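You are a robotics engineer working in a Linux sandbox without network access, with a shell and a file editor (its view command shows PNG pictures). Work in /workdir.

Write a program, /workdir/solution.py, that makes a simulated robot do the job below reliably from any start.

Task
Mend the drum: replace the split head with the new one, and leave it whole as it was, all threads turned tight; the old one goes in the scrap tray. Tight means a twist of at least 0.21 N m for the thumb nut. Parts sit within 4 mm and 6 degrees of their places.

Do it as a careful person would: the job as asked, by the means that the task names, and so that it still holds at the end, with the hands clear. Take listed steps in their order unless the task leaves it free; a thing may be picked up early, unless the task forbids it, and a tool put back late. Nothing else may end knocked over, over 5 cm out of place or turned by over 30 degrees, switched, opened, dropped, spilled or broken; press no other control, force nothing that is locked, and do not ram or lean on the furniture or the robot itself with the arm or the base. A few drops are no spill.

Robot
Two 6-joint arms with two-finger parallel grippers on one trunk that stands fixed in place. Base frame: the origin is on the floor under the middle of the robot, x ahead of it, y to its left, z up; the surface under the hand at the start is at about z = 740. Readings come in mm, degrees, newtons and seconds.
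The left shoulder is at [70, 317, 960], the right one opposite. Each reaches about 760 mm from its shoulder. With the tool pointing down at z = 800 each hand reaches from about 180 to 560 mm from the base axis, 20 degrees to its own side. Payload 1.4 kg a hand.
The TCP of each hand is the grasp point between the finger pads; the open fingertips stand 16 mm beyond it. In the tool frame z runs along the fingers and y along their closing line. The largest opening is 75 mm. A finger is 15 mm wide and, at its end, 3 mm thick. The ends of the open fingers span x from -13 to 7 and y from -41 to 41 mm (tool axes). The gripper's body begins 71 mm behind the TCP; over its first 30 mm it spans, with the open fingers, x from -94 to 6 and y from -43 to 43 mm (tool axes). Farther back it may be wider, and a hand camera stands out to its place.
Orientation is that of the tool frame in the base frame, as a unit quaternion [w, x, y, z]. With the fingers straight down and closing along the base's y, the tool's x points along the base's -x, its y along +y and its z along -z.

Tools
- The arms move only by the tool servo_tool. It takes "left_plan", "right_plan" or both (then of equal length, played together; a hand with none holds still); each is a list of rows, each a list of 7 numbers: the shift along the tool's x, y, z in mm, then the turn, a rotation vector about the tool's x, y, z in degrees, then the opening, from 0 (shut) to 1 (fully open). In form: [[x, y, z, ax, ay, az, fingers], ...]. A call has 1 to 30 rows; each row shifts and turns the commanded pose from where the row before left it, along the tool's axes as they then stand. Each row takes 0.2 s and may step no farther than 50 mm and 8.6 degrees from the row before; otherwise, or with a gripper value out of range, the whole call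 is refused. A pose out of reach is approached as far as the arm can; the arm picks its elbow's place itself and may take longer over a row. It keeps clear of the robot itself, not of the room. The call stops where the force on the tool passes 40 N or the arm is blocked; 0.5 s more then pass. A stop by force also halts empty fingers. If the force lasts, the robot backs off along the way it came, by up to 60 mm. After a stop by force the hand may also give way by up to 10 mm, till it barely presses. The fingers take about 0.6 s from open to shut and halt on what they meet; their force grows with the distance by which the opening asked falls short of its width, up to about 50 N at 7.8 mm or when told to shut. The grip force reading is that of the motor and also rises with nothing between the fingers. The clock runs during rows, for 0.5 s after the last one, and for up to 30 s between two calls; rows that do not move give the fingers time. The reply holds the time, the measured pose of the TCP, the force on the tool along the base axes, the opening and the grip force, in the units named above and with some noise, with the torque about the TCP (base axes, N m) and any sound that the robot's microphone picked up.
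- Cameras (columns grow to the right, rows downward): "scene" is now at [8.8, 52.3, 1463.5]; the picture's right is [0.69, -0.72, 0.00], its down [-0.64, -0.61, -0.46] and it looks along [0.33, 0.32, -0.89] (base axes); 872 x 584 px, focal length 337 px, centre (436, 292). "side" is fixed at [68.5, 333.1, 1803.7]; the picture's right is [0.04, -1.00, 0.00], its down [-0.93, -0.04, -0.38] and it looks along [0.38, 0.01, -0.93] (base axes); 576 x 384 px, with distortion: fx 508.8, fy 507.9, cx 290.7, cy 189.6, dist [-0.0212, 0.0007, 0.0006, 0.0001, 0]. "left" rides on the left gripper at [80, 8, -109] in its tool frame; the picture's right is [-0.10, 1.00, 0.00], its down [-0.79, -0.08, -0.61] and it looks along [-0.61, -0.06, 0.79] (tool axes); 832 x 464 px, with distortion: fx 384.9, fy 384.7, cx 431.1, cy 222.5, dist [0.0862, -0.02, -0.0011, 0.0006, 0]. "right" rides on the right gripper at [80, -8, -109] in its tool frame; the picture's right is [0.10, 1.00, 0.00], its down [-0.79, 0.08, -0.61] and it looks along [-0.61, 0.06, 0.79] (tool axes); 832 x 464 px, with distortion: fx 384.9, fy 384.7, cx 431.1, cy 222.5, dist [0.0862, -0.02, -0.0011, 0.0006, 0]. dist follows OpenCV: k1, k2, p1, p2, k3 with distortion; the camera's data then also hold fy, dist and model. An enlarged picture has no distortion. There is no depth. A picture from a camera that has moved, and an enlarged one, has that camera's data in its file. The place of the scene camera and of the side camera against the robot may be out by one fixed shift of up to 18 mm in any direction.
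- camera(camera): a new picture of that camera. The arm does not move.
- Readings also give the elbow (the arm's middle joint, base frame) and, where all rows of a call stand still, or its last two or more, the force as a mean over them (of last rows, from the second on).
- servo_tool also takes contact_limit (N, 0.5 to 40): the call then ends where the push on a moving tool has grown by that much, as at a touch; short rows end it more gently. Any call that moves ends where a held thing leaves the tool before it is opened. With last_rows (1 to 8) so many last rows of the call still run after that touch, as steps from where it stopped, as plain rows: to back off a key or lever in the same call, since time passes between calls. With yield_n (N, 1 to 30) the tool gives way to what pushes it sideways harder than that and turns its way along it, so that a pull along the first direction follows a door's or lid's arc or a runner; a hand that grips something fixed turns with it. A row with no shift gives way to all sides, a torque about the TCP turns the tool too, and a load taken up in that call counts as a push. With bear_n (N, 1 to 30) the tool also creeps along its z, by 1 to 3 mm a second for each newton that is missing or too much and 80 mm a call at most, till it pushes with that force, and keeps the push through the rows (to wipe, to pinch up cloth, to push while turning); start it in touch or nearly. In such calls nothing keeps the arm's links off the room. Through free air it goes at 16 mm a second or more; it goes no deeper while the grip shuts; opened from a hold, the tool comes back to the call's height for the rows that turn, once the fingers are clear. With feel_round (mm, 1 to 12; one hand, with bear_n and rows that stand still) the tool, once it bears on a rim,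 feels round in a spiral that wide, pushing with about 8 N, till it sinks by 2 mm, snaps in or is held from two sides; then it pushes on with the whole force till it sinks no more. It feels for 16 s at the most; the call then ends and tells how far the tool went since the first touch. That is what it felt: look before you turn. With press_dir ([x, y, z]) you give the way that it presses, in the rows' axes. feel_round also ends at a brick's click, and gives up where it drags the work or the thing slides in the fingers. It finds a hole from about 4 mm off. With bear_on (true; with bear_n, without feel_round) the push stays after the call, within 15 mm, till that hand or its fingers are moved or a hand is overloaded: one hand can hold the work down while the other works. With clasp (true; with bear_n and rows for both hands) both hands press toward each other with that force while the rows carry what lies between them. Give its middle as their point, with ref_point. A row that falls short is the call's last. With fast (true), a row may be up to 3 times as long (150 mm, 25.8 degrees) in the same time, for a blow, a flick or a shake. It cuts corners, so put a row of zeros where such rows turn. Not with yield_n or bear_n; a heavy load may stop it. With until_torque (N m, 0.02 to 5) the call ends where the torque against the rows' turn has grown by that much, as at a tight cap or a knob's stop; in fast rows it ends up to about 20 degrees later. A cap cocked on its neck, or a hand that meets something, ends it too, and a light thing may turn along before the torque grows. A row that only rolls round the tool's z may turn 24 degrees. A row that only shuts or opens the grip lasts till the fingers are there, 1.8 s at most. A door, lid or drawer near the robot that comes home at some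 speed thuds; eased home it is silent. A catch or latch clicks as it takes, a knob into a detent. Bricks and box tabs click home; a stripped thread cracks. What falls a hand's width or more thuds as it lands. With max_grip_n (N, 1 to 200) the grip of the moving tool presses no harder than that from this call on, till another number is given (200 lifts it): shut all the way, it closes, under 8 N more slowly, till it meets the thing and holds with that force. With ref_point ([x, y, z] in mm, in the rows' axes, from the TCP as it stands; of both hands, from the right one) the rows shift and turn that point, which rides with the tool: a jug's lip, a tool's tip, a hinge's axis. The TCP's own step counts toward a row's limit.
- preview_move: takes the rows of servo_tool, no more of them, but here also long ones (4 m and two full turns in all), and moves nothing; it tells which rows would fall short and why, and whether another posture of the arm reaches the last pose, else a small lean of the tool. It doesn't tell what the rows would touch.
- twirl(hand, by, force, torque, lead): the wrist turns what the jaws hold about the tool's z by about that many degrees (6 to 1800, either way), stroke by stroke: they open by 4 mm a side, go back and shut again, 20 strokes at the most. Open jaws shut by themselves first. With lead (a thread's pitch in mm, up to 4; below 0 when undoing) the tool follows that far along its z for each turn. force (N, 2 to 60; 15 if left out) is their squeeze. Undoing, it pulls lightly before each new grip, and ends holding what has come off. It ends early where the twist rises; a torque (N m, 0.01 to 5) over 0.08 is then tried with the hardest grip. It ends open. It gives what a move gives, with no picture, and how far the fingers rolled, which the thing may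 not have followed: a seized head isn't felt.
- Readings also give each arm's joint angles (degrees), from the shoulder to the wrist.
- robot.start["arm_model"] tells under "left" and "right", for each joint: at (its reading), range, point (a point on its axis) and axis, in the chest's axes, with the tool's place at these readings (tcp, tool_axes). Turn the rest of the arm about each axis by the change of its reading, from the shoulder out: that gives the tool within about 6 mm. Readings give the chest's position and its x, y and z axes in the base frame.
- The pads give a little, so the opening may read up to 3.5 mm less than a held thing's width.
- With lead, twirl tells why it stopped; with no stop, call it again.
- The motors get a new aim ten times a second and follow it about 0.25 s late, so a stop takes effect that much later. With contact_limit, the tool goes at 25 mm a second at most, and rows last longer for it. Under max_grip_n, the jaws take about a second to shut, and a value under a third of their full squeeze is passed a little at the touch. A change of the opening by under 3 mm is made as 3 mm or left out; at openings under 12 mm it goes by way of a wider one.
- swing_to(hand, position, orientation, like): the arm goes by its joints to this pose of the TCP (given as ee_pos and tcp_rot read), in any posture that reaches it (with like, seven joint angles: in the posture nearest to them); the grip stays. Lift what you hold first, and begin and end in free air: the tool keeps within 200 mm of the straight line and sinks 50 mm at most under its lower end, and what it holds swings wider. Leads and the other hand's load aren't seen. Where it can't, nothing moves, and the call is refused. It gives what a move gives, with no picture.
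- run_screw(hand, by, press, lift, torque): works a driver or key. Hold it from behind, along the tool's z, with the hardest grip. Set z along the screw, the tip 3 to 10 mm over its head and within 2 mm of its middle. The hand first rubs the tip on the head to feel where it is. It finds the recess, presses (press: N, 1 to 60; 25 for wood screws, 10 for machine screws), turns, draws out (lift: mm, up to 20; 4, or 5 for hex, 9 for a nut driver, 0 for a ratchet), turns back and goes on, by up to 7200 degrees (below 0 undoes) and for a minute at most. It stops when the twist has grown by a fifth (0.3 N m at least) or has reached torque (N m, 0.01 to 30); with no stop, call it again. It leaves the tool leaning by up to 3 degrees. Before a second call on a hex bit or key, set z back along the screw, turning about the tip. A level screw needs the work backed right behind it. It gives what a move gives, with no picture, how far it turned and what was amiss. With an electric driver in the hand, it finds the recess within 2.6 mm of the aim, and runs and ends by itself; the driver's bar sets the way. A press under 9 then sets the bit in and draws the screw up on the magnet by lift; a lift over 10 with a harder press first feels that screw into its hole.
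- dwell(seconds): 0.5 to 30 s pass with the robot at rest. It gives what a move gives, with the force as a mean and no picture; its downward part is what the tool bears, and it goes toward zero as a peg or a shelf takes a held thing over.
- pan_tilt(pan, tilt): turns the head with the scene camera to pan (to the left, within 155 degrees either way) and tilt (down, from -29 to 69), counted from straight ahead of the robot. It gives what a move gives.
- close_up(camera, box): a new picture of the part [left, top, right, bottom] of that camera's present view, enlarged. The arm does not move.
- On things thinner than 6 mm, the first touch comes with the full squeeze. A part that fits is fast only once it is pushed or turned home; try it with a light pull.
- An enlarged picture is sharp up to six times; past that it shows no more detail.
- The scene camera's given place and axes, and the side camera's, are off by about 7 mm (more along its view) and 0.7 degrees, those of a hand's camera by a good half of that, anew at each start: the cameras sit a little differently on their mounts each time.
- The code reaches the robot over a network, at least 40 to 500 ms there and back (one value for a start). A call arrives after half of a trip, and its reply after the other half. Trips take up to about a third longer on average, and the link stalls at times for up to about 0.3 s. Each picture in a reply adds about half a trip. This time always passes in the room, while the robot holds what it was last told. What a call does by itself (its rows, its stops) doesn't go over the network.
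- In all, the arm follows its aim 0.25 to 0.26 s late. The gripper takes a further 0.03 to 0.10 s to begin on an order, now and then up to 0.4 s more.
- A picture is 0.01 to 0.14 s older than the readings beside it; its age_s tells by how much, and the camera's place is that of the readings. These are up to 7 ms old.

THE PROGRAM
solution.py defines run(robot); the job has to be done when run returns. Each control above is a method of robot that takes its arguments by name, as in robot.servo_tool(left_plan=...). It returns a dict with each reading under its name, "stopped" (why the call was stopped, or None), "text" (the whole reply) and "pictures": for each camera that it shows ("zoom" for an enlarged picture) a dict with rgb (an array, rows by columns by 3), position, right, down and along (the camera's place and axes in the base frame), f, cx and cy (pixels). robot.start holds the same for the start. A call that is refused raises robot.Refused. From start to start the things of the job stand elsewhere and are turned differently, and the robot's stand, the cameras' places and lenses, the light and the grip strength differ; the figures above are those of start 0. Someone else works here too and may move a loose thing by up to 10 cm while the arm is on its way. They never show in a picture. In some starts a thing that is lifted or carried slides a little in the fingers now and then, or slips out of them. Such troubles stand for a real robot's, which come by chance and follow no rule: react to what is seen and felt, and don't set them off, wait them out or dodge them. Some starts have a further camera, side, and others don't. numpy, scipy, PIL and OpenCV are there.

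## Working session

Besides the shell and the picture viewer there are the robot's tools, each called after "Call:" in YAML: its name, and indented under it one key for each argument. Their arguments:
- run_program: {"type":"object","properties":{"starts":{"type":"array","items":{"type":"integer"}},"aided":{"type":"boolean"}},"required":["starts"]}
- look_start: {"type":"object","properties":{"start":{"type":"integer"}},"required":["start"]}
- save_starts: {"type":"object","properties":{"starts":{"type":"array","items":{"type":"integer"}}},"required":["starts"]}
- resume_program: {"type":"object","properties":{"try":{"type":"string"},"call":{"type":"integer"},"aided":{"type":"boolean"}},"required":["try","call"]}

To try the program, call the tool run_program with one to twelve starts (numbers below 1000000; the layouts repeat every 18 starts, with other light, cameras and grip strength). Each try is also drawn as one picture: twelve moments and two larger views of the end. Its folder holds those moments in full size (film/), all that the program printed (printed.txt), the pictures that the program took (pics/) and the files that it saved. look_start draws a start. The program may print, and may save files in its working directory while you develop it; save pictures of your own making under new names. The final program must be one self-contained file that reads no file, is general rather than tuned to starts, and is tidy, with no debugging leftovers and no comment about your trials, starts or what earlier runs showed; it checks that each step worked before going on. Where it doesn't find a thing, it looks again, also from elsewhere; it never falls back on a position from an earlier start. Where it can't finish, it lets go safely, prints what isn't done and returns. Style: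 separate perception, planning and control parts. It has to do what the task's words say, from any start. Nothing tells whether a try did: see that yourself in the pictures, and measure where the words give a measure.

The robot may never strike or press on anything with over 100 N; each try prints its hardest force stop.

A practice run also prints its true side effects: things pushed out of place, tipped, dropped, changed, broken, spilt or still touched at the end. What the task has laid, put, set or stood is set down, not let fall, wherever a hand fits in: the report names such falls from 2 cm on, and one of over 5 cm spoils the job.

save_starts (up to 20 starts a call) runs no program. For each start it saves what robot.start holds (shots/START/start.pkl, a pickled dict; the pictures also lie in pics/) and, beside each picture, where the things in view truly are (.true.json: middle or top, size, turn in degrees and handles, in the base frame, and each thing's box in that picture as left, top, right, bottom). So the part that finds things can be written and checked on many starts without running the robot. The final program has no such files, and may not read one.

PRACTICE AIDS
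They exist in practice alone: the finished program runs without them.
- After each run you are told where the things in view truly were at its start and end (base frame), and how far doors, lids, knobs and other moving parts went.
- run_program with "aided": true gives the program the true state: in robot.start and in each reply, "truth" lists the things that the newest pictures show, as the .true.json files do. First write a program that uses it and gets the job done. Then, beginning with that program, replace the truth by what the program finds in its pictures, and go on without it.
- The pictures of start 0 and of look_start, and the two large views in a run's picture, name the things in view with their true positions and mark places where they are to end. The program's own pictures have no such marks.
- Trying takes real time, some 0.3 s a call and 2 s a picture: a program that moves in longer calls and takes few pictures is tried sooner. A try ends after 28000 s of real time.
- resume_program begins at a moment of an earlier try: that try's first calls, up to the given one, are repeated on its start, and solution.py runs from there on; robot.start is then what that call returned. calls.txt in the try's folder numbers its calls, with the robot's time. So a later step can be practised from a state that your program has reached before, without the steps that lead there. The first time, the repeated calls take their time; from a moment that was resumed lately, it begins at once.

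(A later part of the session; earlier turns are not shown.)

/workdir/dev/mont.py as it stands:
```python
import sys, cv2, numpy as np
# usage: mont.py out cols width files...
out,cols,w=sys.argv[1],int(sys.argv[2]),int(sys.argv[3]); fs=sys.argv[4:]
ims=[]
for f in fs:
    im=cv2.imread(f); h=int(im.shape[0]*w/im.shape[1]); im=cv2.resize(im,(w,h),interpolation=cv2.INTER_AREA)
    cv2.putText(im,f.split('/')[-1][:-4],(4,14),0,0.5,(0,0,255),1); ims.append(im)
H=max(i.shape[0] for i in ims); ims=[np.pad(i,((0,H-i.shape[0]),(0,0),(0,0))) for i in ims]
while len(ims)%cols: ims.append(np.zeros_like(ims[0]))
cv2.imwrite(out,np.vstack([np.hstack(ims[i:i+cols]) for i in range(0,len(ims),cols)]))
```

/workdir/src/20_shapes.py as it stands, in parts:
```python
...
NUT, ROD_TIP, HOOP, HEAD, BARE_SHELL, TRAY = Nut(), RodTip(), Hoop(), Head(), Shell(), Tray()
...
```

```bash
cd /workdir && cat > /tmp/f.sh <<'EOF'
f() { grep -v "route\|travel\|core\|look drum\|look tray\|stroke\|twist\|look old\|look new\|nut s 0.4\|anchor\|  tip" runs/${R:-034}_start$1/notes.txt | sed -n "/$2/,\$p" | sed 's/0000000*[0-9]//; s/  */ /g' | cut -c1-${4:-150} | awk '/^NUT/{s=1} /^PICK|^MISHAP/{s=0} !(s&&/settle miss/)' | head -$3; }
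EOF
. /tmp/f.sh; f 101 "CHECKPOINT 6" 100 | grep -B22 -A12 -m1 MISHAP; echo; echo ==== 106; f 106 "CHECKPOINT 6" 100 | grep -B5 -A7 -m1 MISHAP
```

```text
 look third nut l 0.4 # 832 sup 0.51 n 105 sur 5 d [ 1.9 -1.9 -0.6 0.2] est [435.4 172.1] 149.8 
 settle miss [ 0.29 -0.26 0.67] lead [0 0 0]
 held third nut # 836 sup 0.65 n 84 moved [ 0.1 0. 0.6 0. 0. -0. ] tilt 0.3 w 27.8 est [436.7 171.8 793.3] 
 held third nut # 842 sup 0.73 n 84 moved [-0.1 -0. 0.4 0. 0. -0. ] tilt 0.5 w 27.8 est [308.5 3.3 870. ] 
INSERT 0 [0. 0. 0.] landing [-1.09 -0.34 -5.88] miss [-0.82 0.03 -8.39] F [ 0.6 -1.4 4.9]
 held third nut # 845 sup 0.72 n 84 moved [ 0. -0. -0. -0.2 -0.2 0. ] tilt 0.2 w 27.8 est [306.6 5. 836.1] 
NUT 2 left 0 -155 55 t 1765.7
PICK fourth nut right 34 45 8.0 True 0 tilt 180
 fallen fourth nut # 916 sup 0.59 n 145 sur 1 est [ 452.8 -233.3 759.4] tilt 178 toward 26 
 settle miss [ 1.33 0.26 -0.64] lead [0 0 0]
 held fourth nut # 920 sup 0.68 n 73 moved [-0. -0. -0.2 0.1 0.3 -0. ] tilt 178.9 w 12.5 est [ 451.7 -233.4 793.7] true [458, -230, 792] -94 180
 lay [ 418.12 -535.35] 60 lean -136 tilt 108
 held fourth nut # 923 sup 0.55 n 73 moved [ 0.1 0. -0. -0.2 0.3 0. ] tilt 108.7 w 12.5 est [ 411.3 -544.2 779.2] true [418, -536, 775] -44 109
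 lower 6 miss [-1.69 -3.49 2.93] F [-0.9 0.3 4.8]
 fallen fourth nut # 928 sup 0.68 n 138 sur 5 est [ 413.1 -539.7 757.2] tilt 71 toward -119 true [420, -532, 752] -12 73
PICK fourth nut right -119 -45 30.7 True 0 tilt 71
 fallen fourth nut # 932 sup 0.79 n 131 sur 0 est [ 413.8 -537.5 756.2] tilt 71 toward -118 true [420, -532, 752] -12 73
 settle miss [ 6.3 1.26 -7.8 ] lead [0 0 0]
 settle miss [ 5.93 1.42 -7.92] lead [-1.89 -0.38 2.34]
 settle miss [ 5.67 2.43 -7.37] lead [-3.67 -0.8 4.71]
 settle miss [ 5.4 2.71 -7.22] lead [-5.37 -1.53 6.92]
 settle miss [ 4.28 1.52 -8.33] lead [-6.99 -2.34 7. ]
MISHAP # 937 settle < pick_up < fetch < fit_nuts | the fingers did not get round what they should grip
 fallen fourth nut # 949 sup 0.65 n 151 sur 1 est [ 410.2 -540.6 755.2] tilt 73 toward -118 true [420, -532, 752] -12 73
PICK fourth nut right -118 -45 30.7 True 0 tilt 73
 fallen fourth nut # 952 sup 0.80 n 133 sur 2 est [ 415.1 -536. 756.5] tilt 71 toward -118 true [420, -532, 752] -12 73
 settle miss [ 5.49 -0.1 -8.99] lead [0 0 0]
 settle miss [ 5.69 0.43 -8.28] lead [-1.65 0.03 2.7 ]
 settle miss [ 5.41 0.53 -8.28] lead [-3.35 -0.1 5.18]
 settle miss [ 5.31 0.67 -8.24] lead [-4.98 -0.26 7. ]
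 settle miss [ 5.37 0.75 -9.79] lead [-6.57 -0.46 7. ]
MISHAP # 957 settle < pick_up < fetch < fit_nuts | the fingers did not get round what they should grip
 fallen fourth nut # 969 sup 0.66 n 151 sur 1 est [ 410. -540.4 755.4] tilt 73 toward -118 true [420, -532, 752] -12 73
PICK fourth nut right -118 -45 30.7 True 0 tilt 73
 fallen fourth nut # 972 sup 0.79 n 132 sur 1 est [ 414.9 -536. 756.6] tilt 71 toward -118 true [420, -532, 752] -12 73

==== 106
NUT 0 left 36 -88 17 t 1429.1
PICK second nut left -133 8 32.7 True 0 tilt 0
 look second nut l 0.4 # 797 sup 0.24 n 32 sur 2 d [0.2 2.1 0.1 0.1] est [ 361.3 -100.2] -74.7 true [362, -101, 758] 142 0
 look second nut l 6 # 797 sup 0.24 n 30 sur 0 d [0.1 2.3 0. 0. ] est [ 361.3 -100.2] -74.7 true [362, -101, 758] 142 0
 look second nut s 6 # 798 sup 0.30 n 53 sur 4 d [-7.3 10.3 0. 0. ] est [ 361.3 -100.2] -74.7 true [362, -101, 758] 142 0
MISHAP # 798 confirm < pick_up < fetch < fit_nuts | the second nut is not seen where it was
 fallen third nut # 813 sup 0.78 n 147 sur 0 est [309.8 -13.4 765.7] tilt 180 toward 7 true [314, -14, 758] 72 180
 fallen second nut # 814 sup 0.78 n 93 sur 0 est [359.9 -99.8 759.9] tilt 0 toward -67 true [362, -101, 758] 142 0
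 fallen second nut # 815 sup 0.73 n 91 sur 0 est [358.9 -99.5 762. ] tilt 0 toward -145 true [362, -101, 758] 142 0
PICK second nut left -133 8 32.7 True 0 tilt 0
 look second nut l 0.4 # 819 sup 0.15 n 29 sur 1 d [ 4.2 -0.4 -0. 0.1] est [359. -99.5] 0.0 true [362, -101, 758] 142 0
 look second nut l 6 # 819 sup 0.25 n 87 sur 29 d [-35.8 -10.3 0.2 -0.2] est [359. -99.5] 0.0 true [362, -101, 758] 142 0
 look second nut s 6 # 820 sup 0.33 n 52 sur 3 d [5.2 9.7 0. 0. ] est [359. -99.5] 0.0 true [362, -101, 758] 142 0
```

```bash
cd /workdir && . /tmp/f.sh; for s in 108 109 111; do echo ==== $s;  f $s "TOPPLED" 200 | grep -B14 -m1 "out of reach" | grep -v "INSERT\|^NUT"; done
```

```text
==== 108
 settle miss [ 3.52 -1.41 -4.01] lead [-2.11 -0.46 2.66]
 settle miss [ 3.5 -1.6 -3.82] lead [-3.17 -0.04 3.86]
 settle miss [ 3.32 -1.62 -3.84] lead [-4.22 0.44 5.01]
 held second nut # 650 sup 0.82 n 100 moved [ 1.8 -0. -0.1 -0.3 0. 0. ] tilt 71.5 w 27.7 est [358.4 640.7 790.2] true [349, 640, 785] -136 72
 held second nut # 656 sup 0.81 n 100 moved [ 0.1 -0. -0. -0.1 -0.1 0. ] tilt 0.5 w 27.7 est [330.8 425.4 873.4] true [321, 425, 873] 38 0
 held second nut # 659 sup 0.69 n 99 moved [ 0.2 0. -0.2 -0.2 0.4 0. ] tilt 0.7 w 27.7 est [331.4 426.6 837. ] true [322, 426, 837] 38 0
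PICK third nut left 90 15 20.3 False 0 tilt 72
 fallen third nut # 728 sup 0.33 n 146 sur 1 est [443.3 189.7 751.1] tilt 70 toward 5 true [434, 189, 752] 36 72
 fallen third nut # 730 sup 0.31 n 120 sur 16 est [452.5 168.9 750.5] tilt 69 toward 21 true [434, 189, 752] 36 72
MISHAP # 730 confirm < pick_up < righting < fetch < fit_nuts | the third nut is not seen where it was
 fallen third nut # 743 sup 0.66 n 144 sur 0 est [444.3 188.8 749.5] tilt 74 toward 8 true [434, 189, 752] 36 72
 fallen third nut # 744 sup 0.64 n 142 sur 0 est [445.1 189.3 748.5] tilt 71 toward 8 true [434, 189, 752] 36 72
MISHAP # 744 needed < pick_up < righting < fetch < fit_nuts | the third nut is out of reach
==== 109
 held second nut # 772 sup 0.71 n 36 moved [-0.5 0.1 -0.8 0. -0. 0. ] tilt 73.6 w 27.6 est [ 472.4 -419.8 792.4] true [470, -416, 785] -42 72
 spot [ 328. -102. 740.] -44 lean -29
 held second nut # 775 sup 0.67 n 50 moved [-0.1 0.1 0. -0. -0.1 -0. ] tilt 0.3 w 27.6 est [ 328.1 -102.9 776.7] true [328, -103, 778] -18 0
 lower 6 miss [-0.55 0.54 -1.61] F [-1.4 -1.7 2.5]
 lower 10 miss [-1.34 2.22 -1.84] F [-0.2 -0.9 5.2]
 look second nut r 0.4 # 781 sup 0.84 n 59 sur 0 d [ 1.1 -0.1 -0.4 0. ] est [326.6 -99.5] -43.9 true [326, -99, 758] -18 0
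PICK second nut left 24 16 32.7 True 0 tilt 0
 look second nut l 0.4 # 787 sup 0.58 n 108 sur 3 d [-1.3 3. -0. 0.2] est [ 326.9 -100. ] -43.9 true [326, -99, 758] -18 0
 settle miss [0.68 0.7 0.55] lead [0 0 0]
 held second nut # 791 sup 0.59 n 82 moved [-1.6 0. -1.1 0.5 -0.4 -0. ] tilt 0.6 w 27.9 est [328.2 -96.3 793.4] true [326, -97, 791] -18 0
 held second nut # 797 sup 0.75 n 83 moved [-0.3 0. 0.7 0. 0.3 0. ] tilt 0.5 w 27.9 est [419.8 107.1 868.4] true [417, 105, 868] -130 1
 held second nut # 800 sup 0.74 n 83 moved [-0.1 -0. 0.2 -0.2 0.1 0. ] tilt 0.3 w 27.9 est [419.2 106.9 836.5] true [417, 105, 837] -130 0
MISHAP # 866 needed < pick_up < righting < fetch < fit_nuts | the third nut is out of reach
==== 111
 settle miss [ 0.45 -0.3 1.28] lead [0 0 0]
 held third nut # 634 sup 0.74 n 37 moved [-0.8 0.1 3.5 0.2 0.6 0. ] tilt 70.8 w 28.0 est [ 421.7 -445.2 789.7] true [430, -439, 781] -24 67
 spot [ 460. -258. 740.] 86 lean -32
 held third nut # 638 sup 0.69 n 36 moved [ 0.4 -0.1 0.9 -0. 0. 0. ] tilt 0.2 w 27.6 est [ 460.3 -260. 777.6] true [468, -256, 774] 149 1
 lower 6 miss [ 0.81 -3.53 3.88] F [-5.4 -2.3 3.2]
 look third nut r 0.4 # 643 sup 0.75 n 59 sur 1 d [-1.7 0.1 0.9 -0. ] est [ 460.5 -262.1] 86.4 true [468, -260, 758] 149 0
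PICK third nut right 55 16 32.7 True 0 tilt 0
 look third nut r 0.4 # 646 sup 0.60 n 111 sur 5 d [ 1.8 -1.9 0.7 0.1] est [ 460.2 -263. ] 86.4 true [468, -260, 758] 149 0
 settle miss [ 0.23 -0.03 0.85] lead [0 0 0]
 held third nut # 650 sup 0.82 n 87 moved [-1.6 0. -1.6 0.1 0.8 -0. ] tilt 0.8 w 27.8 est [ 461.6 -262.6 794.5] true [468, -260, 793] 150 1
 held third nut # 656 sup 0.76 n 88 moved [ 0.3 -0. -0.4 0.1 0.5 -0. ] tilt 0.3 w 27.8 est [ 408. -106.9 872.1] true [415, -107, 872] 174 1
 held third nut # 659 sup 0.68 n 90 moved [ 0.1 0. -0.1 -0.1 1.1 0. ] tilt 1.5 w 27.8 est [ 408.6 -108. 836.4] true [416, -107, 837] 174 0
MISHAP # 725 needed < pick_up < righting < fetch < fit_nuts | the fourth nut is out of reach
```

```bash
cd /workdir && grep -H "MISHAP" runs/0[23]*/notes.txt | grep "left the tool\|not between" | sed 's/runs\///; s/\/notes.txt//; s/; the commanded.*//; s/_send < play < //' | cut -c1-190; ls -d runs/0[23]*_start* | cut -c6-8 | uniq -c | tr '\n' ' '; . /tmp/f.sh; f 105 "CHECKPOINT 2" 30
```

```text
020_start5:MISHAP # 340 check_load < lift < take_from_shell < scrap_old_head | the old head is not between the fingers
020_start5:MISHAP # 366 check_load < lift < take_from_shell < scrap_old_head | the old head is not between the fingers
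020_start5:MISHAP # 710 stroke < run_down < fit_nuts | the first nut is not between the fingers
020_start5:MISHAP # 734 stroke < run_down < fit_nuts | the first nut is not between the fingers
020_start5:MISHAP # 755 stroke < run_down < fit_nuts | the first nut is not between the fingers
020_start5:MISHAP # 777 stroke < run_down < fit_nuts | the first nut is not between the fingers
020_start5:MISHAP # 799 stroke < run_down < fit_nuts | the first nut is not between the fingers
020_start5:MISHAP # 821 stroke < run_down < fit_nuts | the first nut is not between the fingers
020_start5:MISHAP # 843 stroke < run_down < fit_nuts | the first nut is not between the fingers
023_start38:MISHAP # 492 stroke < lift_off < take_off < remove_nuts | the fourth nut is not between the fingers
023_start41:MISHAP # 957 stroke < tighten < tighten_nuts | stopped in row 11 (right hand): the held thing left the tool
023_start43:MISHAP # 1063 stroke < draw_up < tighten < tighten_nuts | the second nut is not between the fingers
025_start38:MISHAP # 506 glide < hoist < take < remove_hoop | stopped in row 13 (left hand): the held thing left the tool
025_start44:MISHAP # 506 glide < hoist < take < take_hoop < fit_hoop | stopped in row 14 (left hand): the held thing left the tool
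025_start58:MISHAP # 496 travel < put_on < fit_hoop | stopped in row 5 (left hand): the held thing left the tool
026_start66:MISHAP # 595 check_load < pick_up < fetch < step | the first nut is not between the fingers
027_start219:MISHAP # 458 glide < hoist < lift < take_from_shell < scrap_old_head | stopped in row 4 (left hand): the held thing left the tool
027_start222:MISHAP # 398 travel < set_down < stand < remove_nuts | stopped in row 10 (left hand): the held thing left the tool
027_start226:MISHAP # 542 travel < put_on < fit_hoop | stopped in row 6 (right hand): the held thing left the tool
033_start235:MISHAP # 546 glide < hoist < take < take_hoop < fit_hoop | stopped in row 12 (left hand): the held thing left the tool
033_start235:MISHAP # 572 glide < hoist < take < take_hoop < fit_hoop | stopped in row 12 (left hand): the held thing left the tool
034_start102:MISHAP # 521 travel < put_on < fit_hoop | stopped in row 4 (left hand): the held thing left the tool
034_start104:MISHAP # 634 glide < pick_up < fetch < fit_nuts | stopped in row 7 (left hand): the held thing left the tool
034_start105:MISHAP # 418 glide < hoist < take < remove_hoop | stopped in row 17 (left hand): the held thing left the tool
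034_start106:MISHAP # 455 check_load < lift < take_from_shell < scrap_old_head | the old head is not between the fingers
      4 020       1 021       1 022      12 023       4 024      12 025       1 026      12 027       1 028       1 029       1 030       1 031       4 032      12 033      12 034 CHECKPOINT 2 410 take the hoop off t 905.7 real 1250
 hoop options [(21, 'l', array([664., 318.])), (22, 'l', array([664., 318.])), (13, 'l', array([700., 330.])), (61, 'r', array([ 424., -498.]))]
 settle miss [ 0.99 -0.85 -0.48] lead [0 0 0]
 # 418 servo_tool ['stopped in row 17 (left hand): the held thing left the tool; the commanded pose is now the measured one']
MISHAP # 418 _send < play < glide < hoist < take < remove_hoop | stopped in row 17 (left hand): the held thing left the tool; the commanded pose is no
 fitted hoop 437 sup 0.35 n 392 [ 1.6 -5.26 -28.94 6.61 -6.68 7.17]
 fallen hoop # 438 sup 0.44 n 591 sur 2 est [405.8 -0. 820.4] tilt 16 toward -154 true [411, -5, 823] -152 12
 fallen hoop # 439 sup 0.37 n 591 sur 0 est [405.8 -0.1 820.1] tilt 16 toward -155 true [411, -5, 823] -152 12
 fallen hoop # 442 sup 0.42 n 210 sur 0 est [433.8 -34.5 763.5] tilt 12 toward -121 true [411, -5, 823] -152 12
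 fallen hoop # 443 sup 0.43 n 201 sur 0 est [435. -38.9 759.6] tilt 14 toward -123 true [411, -5, 823] -152 12
 hoop take [(1, 'r'), (8, 'r')]
 fallen hoop # 449 sup 0.09 n 119 sur 26 est [422.4 -13.6 772.4] tilt 10 toward -148 true [411, -5, 823] -152 12
 fallen hoop # 450 sup 0.32 n 219 sur 41 est [433.7 -1.6 764.9] tilt 8 toward -117 true [411, -5, 823] -152 12
MISHAP # 450 confirm < enter < take < take_hoop < remove_hoop | the hoop is not seen where it was
 fallen hoop # 468 sup 0.41 n 600 sur 2 est [406. -1.3 820. ] tilt 17 toward -155 true [411, -5, 823] -152 12
 fallen hoop # 469 sup 0.35 n 599 sur 0 est [405.7 -1.3 820.2] tilt 17 toward -156 true [411, -5, 823] -152 12
 fallen hoop # 470 sup 0.48 n 579 sur 2 est [409.7 -0.4 814.2] tilt 18 toward -153 true [411, -5, 823] -152 12
 fallen hoop # 471 sup 0.34 n 600 sur 0 est [406.1 -1.3 819.6] tilt 17 toward -157 true [411, -5, 823] -152 12
 fallen hoop # 474 sup 0.39 n 396 sur 0 est [410.7 7.7 800.9] tilt 25 toward -104 true [411, -5, 823] -152 12
 fallen hoop # 475 sup 0.32 n 444 sur 0 est [409.1 1. 812.1] tilt 30 toward -106 true [411, -5, 823] -152 12
 fallen hoop # 478 sup 0.39 n 279 sur 0 est [404. 16.7 781.3] tilt 11 toward -78 true [411, -5, 823] -152 12
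 fallen hoop # 479 sup 0.46 n 148 sur 0 est [390. 51.1 761.7] tilt 10 toward -114 true [411, -5, 823] -152 12
 fallen hoop # 484 sup 0.45 n 225 sur 0 est [412.8 14. 777.4] tilt 16 toward -39 true [411, -5, 823] -152 12
 fallen hoop # 485 sup 0.44 n 224 sur 0 est [412.2 13.3 777.8] tilt 16 toward -36 true [411, -5, 823] -152 12
 hoop take []
MISHAP # 485 needed < take_hoop < remove_hoop | no arm can take the hoop
 fallen hoop # 505 sup 0.35 n 273 sur 15 est [421.5 -1. 782. ] tilt 4 toward -65 true [411, -5, 823] -152 12
 hoop take []
MISHAP # 505 needed < take_hoop < remove_hoop | no arm can take the hoop
 fallen hoop # 520 sup 0.40 n 320 sur 3 est [416.5 0.4 793.3] tilt 6 toward -83 true [411, -5, 823] -152 12
```

```bash
cd /workdir && cat src/80_heads.py; grep -n "def near_seat" -A22 src/20_shapes.py; grep -n "def on_seat" -A10 src/20_shapes.py; ls runs/034_start105/*.jpg | tail -12
```

```text
# ======================================================================================
# The job: the heads
# ======================================================================================

class HeadWork:
    """Carries a head by its edge, with the hand coming from the side."""

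    def __init__(self, crew, name, source, target):
        self.world, self.eyes, self.name = crew.world, crew.eyes, name
        if crew.load:
            roll = 90 if crew.arm.load_pose[1, 2] * tool_turn(0, 90, 90)[2, 1] > 0 else -90
            self.taking = self.leaving = plan_side_grip(self.world, crew.arm.reach.holding(), roll, target)[1]
        else:
            _, self.taking, self.leaving = plan_head_move(self.world, crew.reaches, source, target)
        if self.leaving is None:
            raise Mishap(f"no arm can carry the {name} from the {source} to the {target}")
        fresh = self.leaving.side not in crew.calibrated
        self.arm = crew.take_arm(self.leaving.side)
        if fresh and not crew.load:
            _, *grips = plan_head_move(self.world, [self.arm.reach], source, target)
            self.taking, self.leaving = grips if grips[1] else (self.taking, self.leaving)
        note('HEAD', source, self.taking.side, self.taking.roll, self.taking.azimuth, self.taking.pitch, self.leaving.azimuth, self.leaving.pitch, 't', self.arm.reply['t'])  #DBG

    def enter(self, name, level, depth):
        """Bring the open fingers round the head's edge; returns where that edge is."""
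        arm, grip = self.arm, self.taking

        def edge():
            return grip.edge(self.world.place(name, level)[:3, 3])
        arm.travel(arm.joints(grip.pose(edge() + 25 * UP, -25, HEAD_CLEAR)), HEAD_CLEAR)
        self.eyes.confirm(arm, name)
        arm.glide(grip.pose(edge() - 4 * UP, -20, HEAD_CLEAR), step=6, free=True)
        self.eyes.look(arm, name, doubts=Eyes.DOUBTS[:2])
        T = grip.pose(edge() - 4 * UP, depth, HEAD_CLEAR)
        arm.glide(T, step=4)
        note('   enter miss', arm.miss(T), arm.force)  #DBG
        if np.linalg.norm(arm.miss(T)) > 9:
            raise Mishap(f"the fingers did not get round the {self.name}")
        return edge()

    def lift(self, depth, rise, drift=(0, 0, 0)):
        """Close on the head, which then lies flat between the pads, and raise it."""
        arm, flat = self.arm, SideGrip(self.arm.name, self.taking.roll, 0, 0)
        arm.grip(0)
        by_ring = arm.width < HEAD_HEIGHT - 5
        arm.hold(self.name, inv(flat.pose(flat.edge(np.zeros(3)), *((5, arm.width + 1) if by_ring else (depth, HEAD_HEIGHT)))))
        self.world.remove(self.name)
        arm.hoist(rise, 6, drift, free=True)
        self.eyes.check_load(arm)

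    def tilted(self, edge, lever, more=0.0):
        """Where the near edge is once the head, hinged so far ahead of it, lies along the fingers."""
        tilt = np.radians(self.taking.pitch + more)
        return edge + lever * (np.sin(tilt) * UP + (1 - np.cos(tilt)) * self.taking.ahead)

    def take_from_shell(self):
        """Tilt the head up on the lower finger until it lies along the fingers, and only then close them."""
        arm, grip = self.arm, self.taking
        edge = self.enter("drum", HEAD_SEAT, SHALLOW - 1)
        self.world.touch()
        arm.glide(grip.pose(edge + 20 * UP, SHALLOW, HEAD_CLEAR), step=4)
        arm.glide(grip.pose(self.tilted(edge, HEAD_RADIUS + SHELL_RADIUS, 1), SHALLOW + 5, HEAD_HEIGHT), step=4)
        self.lift(SHALLOW + 3, 40, 3 * grip.ahead)

    def take_from_rest(self):
        arm, world, grip = self.arm, self.world, self.taking
        q = plan_view(arm.reach, arm.mount, world.place(self.name, 40)[:3, 3], 0, 280, 40)
        if q is not None:
            arm.travel(q, Arm.FULL_WIDTH)
            self.eyes.confirm(arm, self.name)
        edge = self.enter(self.name, NEW_HEAD_LEVEL, DEEP)
        arm.glide(grip.pose(self.tilted(edge, 125), DEEP, HEAD_HEIGHT), step=4)
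        world.stand("rest", world.place(self.name))
        self.lift(DEEP, 45)

    def open(self):
        """Let the held head down on the lower finger."""
        self.arm.unload()
        self.arm.grip(24)
        self.arm.grip(HEAD_CLEAR)

    def leave_in_tray(self):
        """Stand the far edge on the tray's floor, then lower the near edge on the lower finger."""
        arm, world, grip = self.arm, self.world, self.leaving

        def touching():
            T = grip.pose(tray_edge(world, grip), SHALLOW, HEAD_HEIGHT)
            return shift(z=TABLE + TRAY_FLOOR - apply(T @ arm.load_pose, HEAD.rim)[:, 2].min()) @ T
        self.eyes.look(self.eyes.scene, "tray")
        arm.travel(arm.joints(shift(z=35) @ touching()))
        self.eyes.check_load(arm)
        self.eyes.confirm(arm, "tray")
        arm.glide(shift(z=-5) @ touching(), step=5)
        edge, rises = tray_edge(world, grip), np.arange(10.0, 30, 3)
        self.open()
        free = arm.reach.ease([grip.pose(edge + rise * UP, SHALLOW, HEAD_CLEAR) for rise in rises], HEAD_CLEAR) > 3
        rise = rises[np.argmax(free)] if free.any() else rises[-1]
        world.stand(self.name, shift(*(edge + HEAD_RADIUS * grip.ahead)), (8, 8, 1))
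        arm.glide(grip.pose(edge + rise * UP, SHALLOW, HEAD_CLEAR), step=5)
        arm.glide(grip.pose(edge + (rise + 4) * UP, -12, HEAD_CLEAR), step=4)
        arm.glide(grip.pose(edge + 70 * UP, -12, HEAD_CLEAR), step=10)

    def lay_on_shell(self):
        """Hook the far side of the collar over the shell, then let the near side down on the lower finger."""
        arm, world, grip = self.arm, self.world, self.leaving

        def hooking(beyond, above):
            """The tool pose that has the collar's far lip so far beyond and above the shell's far rim."""
            lying = grip.turn @ arm.load_pose
            lip = apply(lying, SHELL_RADIUS * unit((grip.ahead @ lying[:3, :3]) * [1, 1, 0]))
            return shift(*(world.place("drum", SHELL_TOP + above)[:3, 3] + (SHELL_RADIUS + beyond) * grip.ahead - lip)) @ grip.turn
        self.eyes.look(self.eyes.scene, "drum")
        arm.travel(arm.joints(hooking(4, 35)))
        for above in (10, -10):
            self.eyes.check_load(arm)
            self.eyes.look(arm, "drum", doubts=Eyes.DOUBTS[:2])
            self.eyes.sight(arm)
            arm.glide(hooking(4, above), step=4)
        arm.glide(hooking(-5, -13), step=2)
        world.touch()
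        world.fitted[self.name] = SEATS[self.name]
        edge, across = grip.edge(world.place("drum", HEAD_SEAT)[:3, 3]), np.cross(UP, grip.ahead)
        edge += across * ((hooking(0, 0)[:3, 3] - edge) @ across)
        self.open()
        for rise, depth, step in ((SHELL_TOP - HEAD_SEAT + 6, 5, 4), (-3, 3, 3), (-3, -20, 5), (30, -25, 10)):
            arm.glide(grip.pose(edge + rise * UP, depth, HEAD_CLEAR), step=step)


def nudge_head(crew, name, T):
    """Push a head that lies askew on the shell, with the pose T in the drum's frame, toward its seat."""
    world = crew.world
    side, (high, clear, centred) = needed(plan_nudge(world, crew.reaches, crew.arm.name, T), f"no finger can push the {name} over")
    world.fitted[name] = T
    arm = crew.take_arm(side)
    arm.travel(arm.joints(world.place("drum") @ high), 0)
    crew.eyes.confirm(arm, "drum")
    arm.settle(world.place("drum") @ clear, 8, free=True)
    arm.glide(world.place("drum") @ centred, step=2)
    note('NUDGE', side, untwist(T), 'miss', arm.miss(world.place("drum") @ centred), arm.force)  #DBG
    world.touch()
    world.fitted[name] = SEATS[name]
    for stop in (clear, high):
        arm.glide(world.place("drum") @ stop, step=8)
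221:def near_seat(name, T):
222-    """Whether a part with this pose in the drum's frame (None: unseen) is on its rod, on the shell or over the rods."""
223-    if T is None:
224-        return False
225-    off = T[:3, 3] - SEATS[name][:3, 3]
226-    if name in NUTS:
227-        return np.hypot(*off[:2]) < 5 and off[2] < THREAD + 5
228-    return np.linalg.norm(off) < (5 if name == "hoop" else 28) and tilt_of(T) < (3 if name == "hoop" else 16)
229-
230-
231-def on_seat(name, T):
232-    """Whether a part with this pose in the drum's frame (None: unseen) sits in its place."""
233-    return T is not None and np.linalg.norm(T[:3, 3] - SEATS[name][:3, 3]) < 5 and (name in NUTS or tilt_of(T) < 2.3)
234-
235-
236-def drum_shape(fitted, muted=()):
237-    """The shell with the parts that are on it, given as their poses by name."""
238-    parts = [(BARE_SHELL, np.eye(4))] + [(SHAPES[name], T) for name, T in fitted.items()]
239-    return Group([part for part in parts if part[0] not in muted], [part for part in parts if part[0] in muted])
231:def on_seat(name, T):
232-    """Whether a part with this pose in the drum's frame (None: unseen) sits in its place."""
233-    return T is not None and np.linalg.norm(T[:3, 3] - SEATS[name][:3, 3]) < 5 and (name in NUTS or tilt_of(T) < 2.3)
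234-
235-
236-def drum_shape(fitted, muted=()):
237-    """The shell with the parts that are on it, given as their poses by name."""
238-    parts = [(BARE_SHELL, np.eye(4))] + [(SHAPES[name], T) for name, T in fitted.items()]
239-    return Group([part for part in parts if part[0] not in muted], [part for part in parts if part[0] in muted])
runs/034_start105/o0531.jpg
runs/034_start105/o0533.jpg
runs/034_start105/o0535.jpg
runs/034_start105/o0536x.jpg
runs/034_start105/o0540.jpg
runs/034_start105/o0542.jpg
runs/034_start105/o0544.jpg
runs/034_start105/o0545.jpg
runs/034_start105/o0547.jpg
runs/034_start105/o0549.jpg
runs/034_start105/o0551.jpg
runs/034_start105/o0552x.jpg
```

```bash
cd /workdir && python3 dev/mont.py view/a.png 3 600 runs/034_start105/o0438x.jpg runs/034_start105/o0439x.jpg runs/034_start105/o0442x.jpg runs/034_start105/o0443x.jpg runs/034_start105/o0449x.jpg runs/034_start105/o0474x.jpg; sed -n "/MISHAP # 418/,/MISHAP # 450/p" runs/034_start105/notes.txt | grep "drum\|core" | cut -c1-170 | head -24
```

```text
 look drum s 0.4 # 424 sup 0.38 n 584 sur 1 d [-2.9  0.3  0.7 -0.1] est [414.    6.8] -0.5 
  core s 0 # 424 sup 0.42 n 226 sur 1 d [ 1.1  0.9 -0.2 -0.5]
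 look drum s 0.4 # 437 sup 0.37 n 585 sur 2 d [-1.6 -0.7  0.6  0.5] est [413.7   8.1] -1.3 
  core s 0 # 437 sup 0.41 n 226 sur 0 d [ 0.2  0.1 -0.2 -0. ]
```

View /workdir/view/a.png

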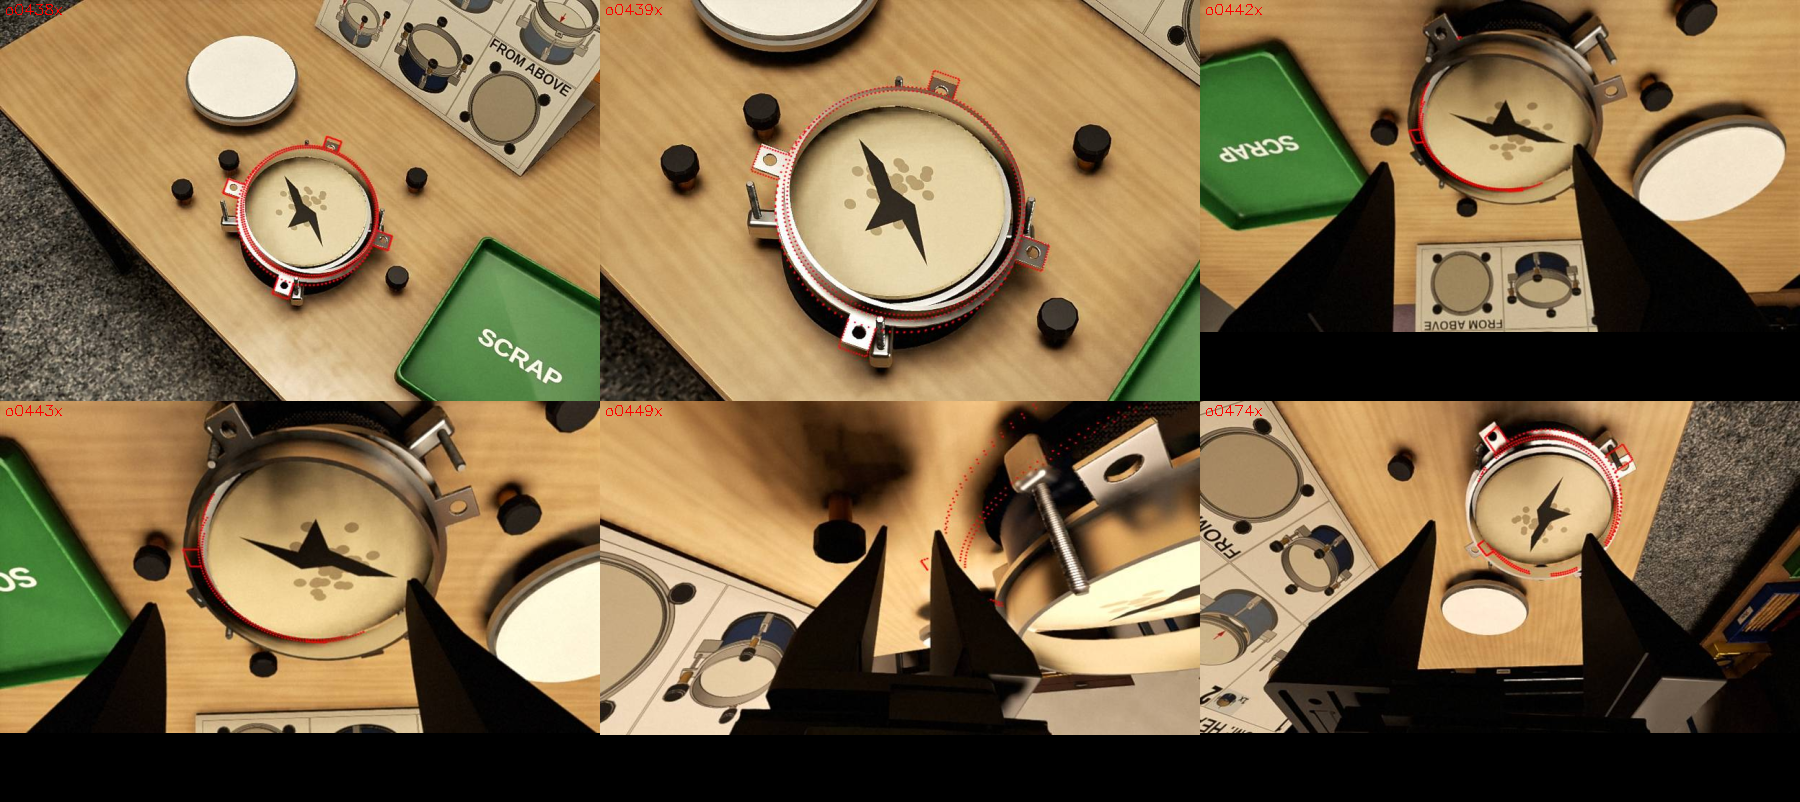

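```bash
cd /workdir && sed -n '/^class Fit/,$p' src/10_edges.py; grep -n "likely, sure\|tilts, spins\|rim = " src/20_shapes.py; cat dev/x_provoke.py; grep -l PROVOKE runs/*/notes.txt | tr '\n' ' '
```

```text
class Fit:
    """A fitted pose with its information matrix and how well its edge samples were matched."""

    def __init__(self, T, info=None, hits=(), surprise=0.0):
        self.T, self.surprise = T, surprise
        self.info = np.zeros((6, 6)) if info is None else info
        self.count, self.found = len(hits), float(np.sum(hits))
        self.support = self.found / max(self.count, 1)
        self.merit = self.found / (self.count + 15) * np.exp(-surprise / 400)
        self.evidence = (self.found - 0.2 * self.count) * np.exp(-surprise / 400)

    def holds(self, least):
        """Whether enough of the shape's edges were found, and near enough to where they were expected."""
        return self.support > least and self.found > 12 and self.surprise < 40


def refine(pic, shape, T, prior, prior_info, reaches, others=()):
    """Robust Gauss-Newton fit of a pose to the picture's edges, held by a prior."""
    for reach in reaches:
        rows, px, normal, signed = visible_edges(pic, shape, T, others)
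        if len(rows) < 8:
            return Fit(T)
        offset, strength = match_edges(pic, px, normal, signed, reach)
        J = edge_jacobian(pic, T, rows[:, :3], px, normal)
        x, off = np.zeros(6), untwist(inv(prior) @ T)
        scale = max(0.8, reach / 4)
        for widen in (2.0, 1.4, 1.0, 1.0):
            w = strength / (1 + ((offset - J @ x) / (scale * widen)) ** 2) ** 2 / (1.5 * scale) ** 2
            info = J.T @ (J * w[:, None])
            x = np.linalg.solve(info + prior_info, J.T @ (w * offset) - prior_info @ off)
        T = T @ twist(x)
    hits = strength * np.exp(-((offset - J @ x) / 1.5) ** 2)
    return Fit(T, info, hits, (off + x) @ prior_info @ (off + x))


def best_shifts(pic, shape, T, radius, cell, others):
    """(score, samples, pose) for the two shifts of the shape's picture, within radius pixels, that match best."""
    rows, px, normal, signed = visible_edges(pic, shape, T, others)
    if len(rows) < 8:
        return []
    n = int(radius / cell) + 1
    maps = np.pad(pic.edge_maps(cell), ((0, 0), (n + 1, n + 1), (n + 1, n + 1)))
    way = np.rint(np.arctan2(normal[:, 1], normal[:, 0]) * 8 / np.pi).astype(int) % 16
    score = np.zeros((2 * n + 1, 2 * n + 1), np.float32)
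    for (u, v), k, one_way in zip(np.rint(px / cell).astype(int) + 1, way, signed):
        window = np.s_[v:v + 2 * n + 1, u:u + 2 * n + 1]
        score += maps[k][window] if one_way else 0.6 * np.maximum(maps[k][window], maps[k - 8][window])
    peaks = np.argwhere(score >= cv2.dilate(score, np.ones((5, 5), np.uint8)))
    peaks = peaks[np.argsort(-score[peaks[:, 0], peaks[:, 1]])[:2]]
    middle, distance = px.mean(0), np.linalg.norm(apply(T, rows[:, :3].mean(0)))
    out = []
    for v, u in peaks:
        a, b = (unit(r) for r in pic.rays([middle, middle + cell * np.array([u - n, v - n])]))
        out.append((score[v, u], len(rows), shift(*(distance * (b - a))) @ T))
    return out


def locate(pic, shape, guess, cov, others=()):
    """The pose of a shape in the camera's frame, searched as widely as the guess's covariance asks for."""
    prior_info = np.linalg.inv(cov)
    rows, px, normal, _ = visible_edges(pic, shape, guess, others)
    if len(rows) < 8:
        return Fit(guess)
    J = edge_jacobian(pic, guess, rows[:, :3], px, normal)
    spread = np.sqrt(np.percentile(((J @ cov) * J).sum(1), 90))
    fits = [refine(pic, shape, guess, guess, prior_info, reaches, others) for reaches in ((10, 7, 5, 3, 3), (4, 3, 3))]
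    if spread > 3:
        rng = np.random.default_rng(0)
        draws = rng.multivariate_normal(np.zeros(6), cov, int(np.clip(spread, 6, 30)))
        cell = int(np.clip(spread / 3, 2, 5))
        starts = []
        for x in [np.zeros(6), *draws]:
            starts += best_shifts(pic, shape, guess @ twist(x), min(3 * spread, 150), cell, others)
        starts.sort(key=lambda start: -start[0] / (start[1] + 15))
        reaches = (12, 9, 6, 4, 3, 3) if cell > 3 else (6, 4, 3, 3)
        fits += [refine(pic, shape, T, guess, prior_info, reaches, others) for _, _, T in starts[:6]]
    best = max(fits, key=lambda fit: fit.evidence)
    if cov[5, 5] > 20:
        moved, most = guess @ shift(*(inv(guess) @ best.T)[:2, 3]), min(np.sqrt(cov[5, 5]) // 2, 8)
        fits += [refine(pic, shape, moved @ turn(z=5 * k), guess, prior_info, (10, 7, 5, 3), others)
                 for k in np.arange(-most, most + 1)]
        best = max(fits, key=lambda fit: fit.evidence)
    return refine(pic, shape, best.T, guess, prior_info, (4, 3, 3), others)


def locate_held(pic, shape, guess, sigma, others=()):
    """Like locate, for a thing that has mostly stayed as it was but may have slid or turned by much more,
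    except in the ways with a sigma under 1, in which it is held."""
    best, sigma = None, np.array(sigma)
    for scale in (0.35, 1.0, 3.0):
        fit = locate(pic, shape, guess, np.diag(np.square(sigma * np.where(sigma < 1, min(scale, 1), scale))), others)
        if best is None or fit.evidence > best.evidence + 0.25 * abs(best.evidence):
            best = fit
        if scale >= 1 and best.support > 0.4:
            break
    return best


def best_spin(pic, shape, fit, sigma, others=()):
    """The best of a fit and of those that start from it with a turn about the shape's axis, which only small parts show."""
    starts = [fit.T @ turn(z=spin) for spin in np.arange(-10, 11, 2.5)]
    fits = [refine(pic, shape, T, T, np.diag(1 / np.square(sigma)), (6, 4, 3, 3), others) for T in starts]
    return max([fit, *fits], key=lambda fit: fit.evidence)
44:    rim = np.vstack([circle(r, z, 12)[:, :3] for r, z in ((6.6, 0), (KNOB_RADIUS, KNOB_FOOT), (KNOB_RADIUS, NUT_HEIGHT - 1))])
45:    tilts, spins = {0: 1, 40: 8, NUT_LYING: 16, 100: 8, 135: 8, 180: 1}, (0,)
46:    likely, sure = 0.36, 0.52   # shares of its edges that must match: where it is expected, and anywhere else
75:    rim = np.vstack([circle(89, 0, 25)[:, :3], [EAR_REACH * direction(90 * i) for i in range(4)]])
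76:    tilts, spins = RING_TILTS, range(0, 90, 6)
77:    likely, sure = 0.3, 0.35
101:    radius, height, rim = HEAD_RADIUS, HEAD_HEIGHT, circle(HEAD_RADIUS, 0, 25)[:, :3]
102:    tilts, spins = RING_TILTS, (0,)
103:    likely, sure = 0.3, 0.35

PULL=(-5,-13)
def main(robot):
    global PULL
    h=int(abs(robot.start['left_force'][0]*10)+abs(robot.start['right_force'][1]*10)+abs(robot.start['left_force'][2]*10)+0.5)
    if h%3==0: PULL=(8,-7)
    job=Job(robot); note('PROVOKE',h%3)
    if h%3==1:
        def astray():
            E=job.world.estimator; E.x[E.slots['home']]=E.x[E.slots['drum']]+np.r_[-job.world.astray()[:2,3]/2*0+27*direction(37*h)[:2],12*(-1)**(h//3)]
            job.bring_drum_home()
        job.steps[-2]=(job.steps[-2][0],astray)
    job.do()
runs/025_start36/notes.txt runs/025_start38/notes.txt runs/025_start39/notes.txt runs/025_start44/notes.txt runs/025_start47/notes.txt runs/025_start55/notes.txt runs/025_start58/notes.txt runs/025_start59/notes.txt runs/025_start63/notes.txt runs/025_start66/notes.txt runs/025_start67/notes.txt runs/025_start69/notes.txt 
```

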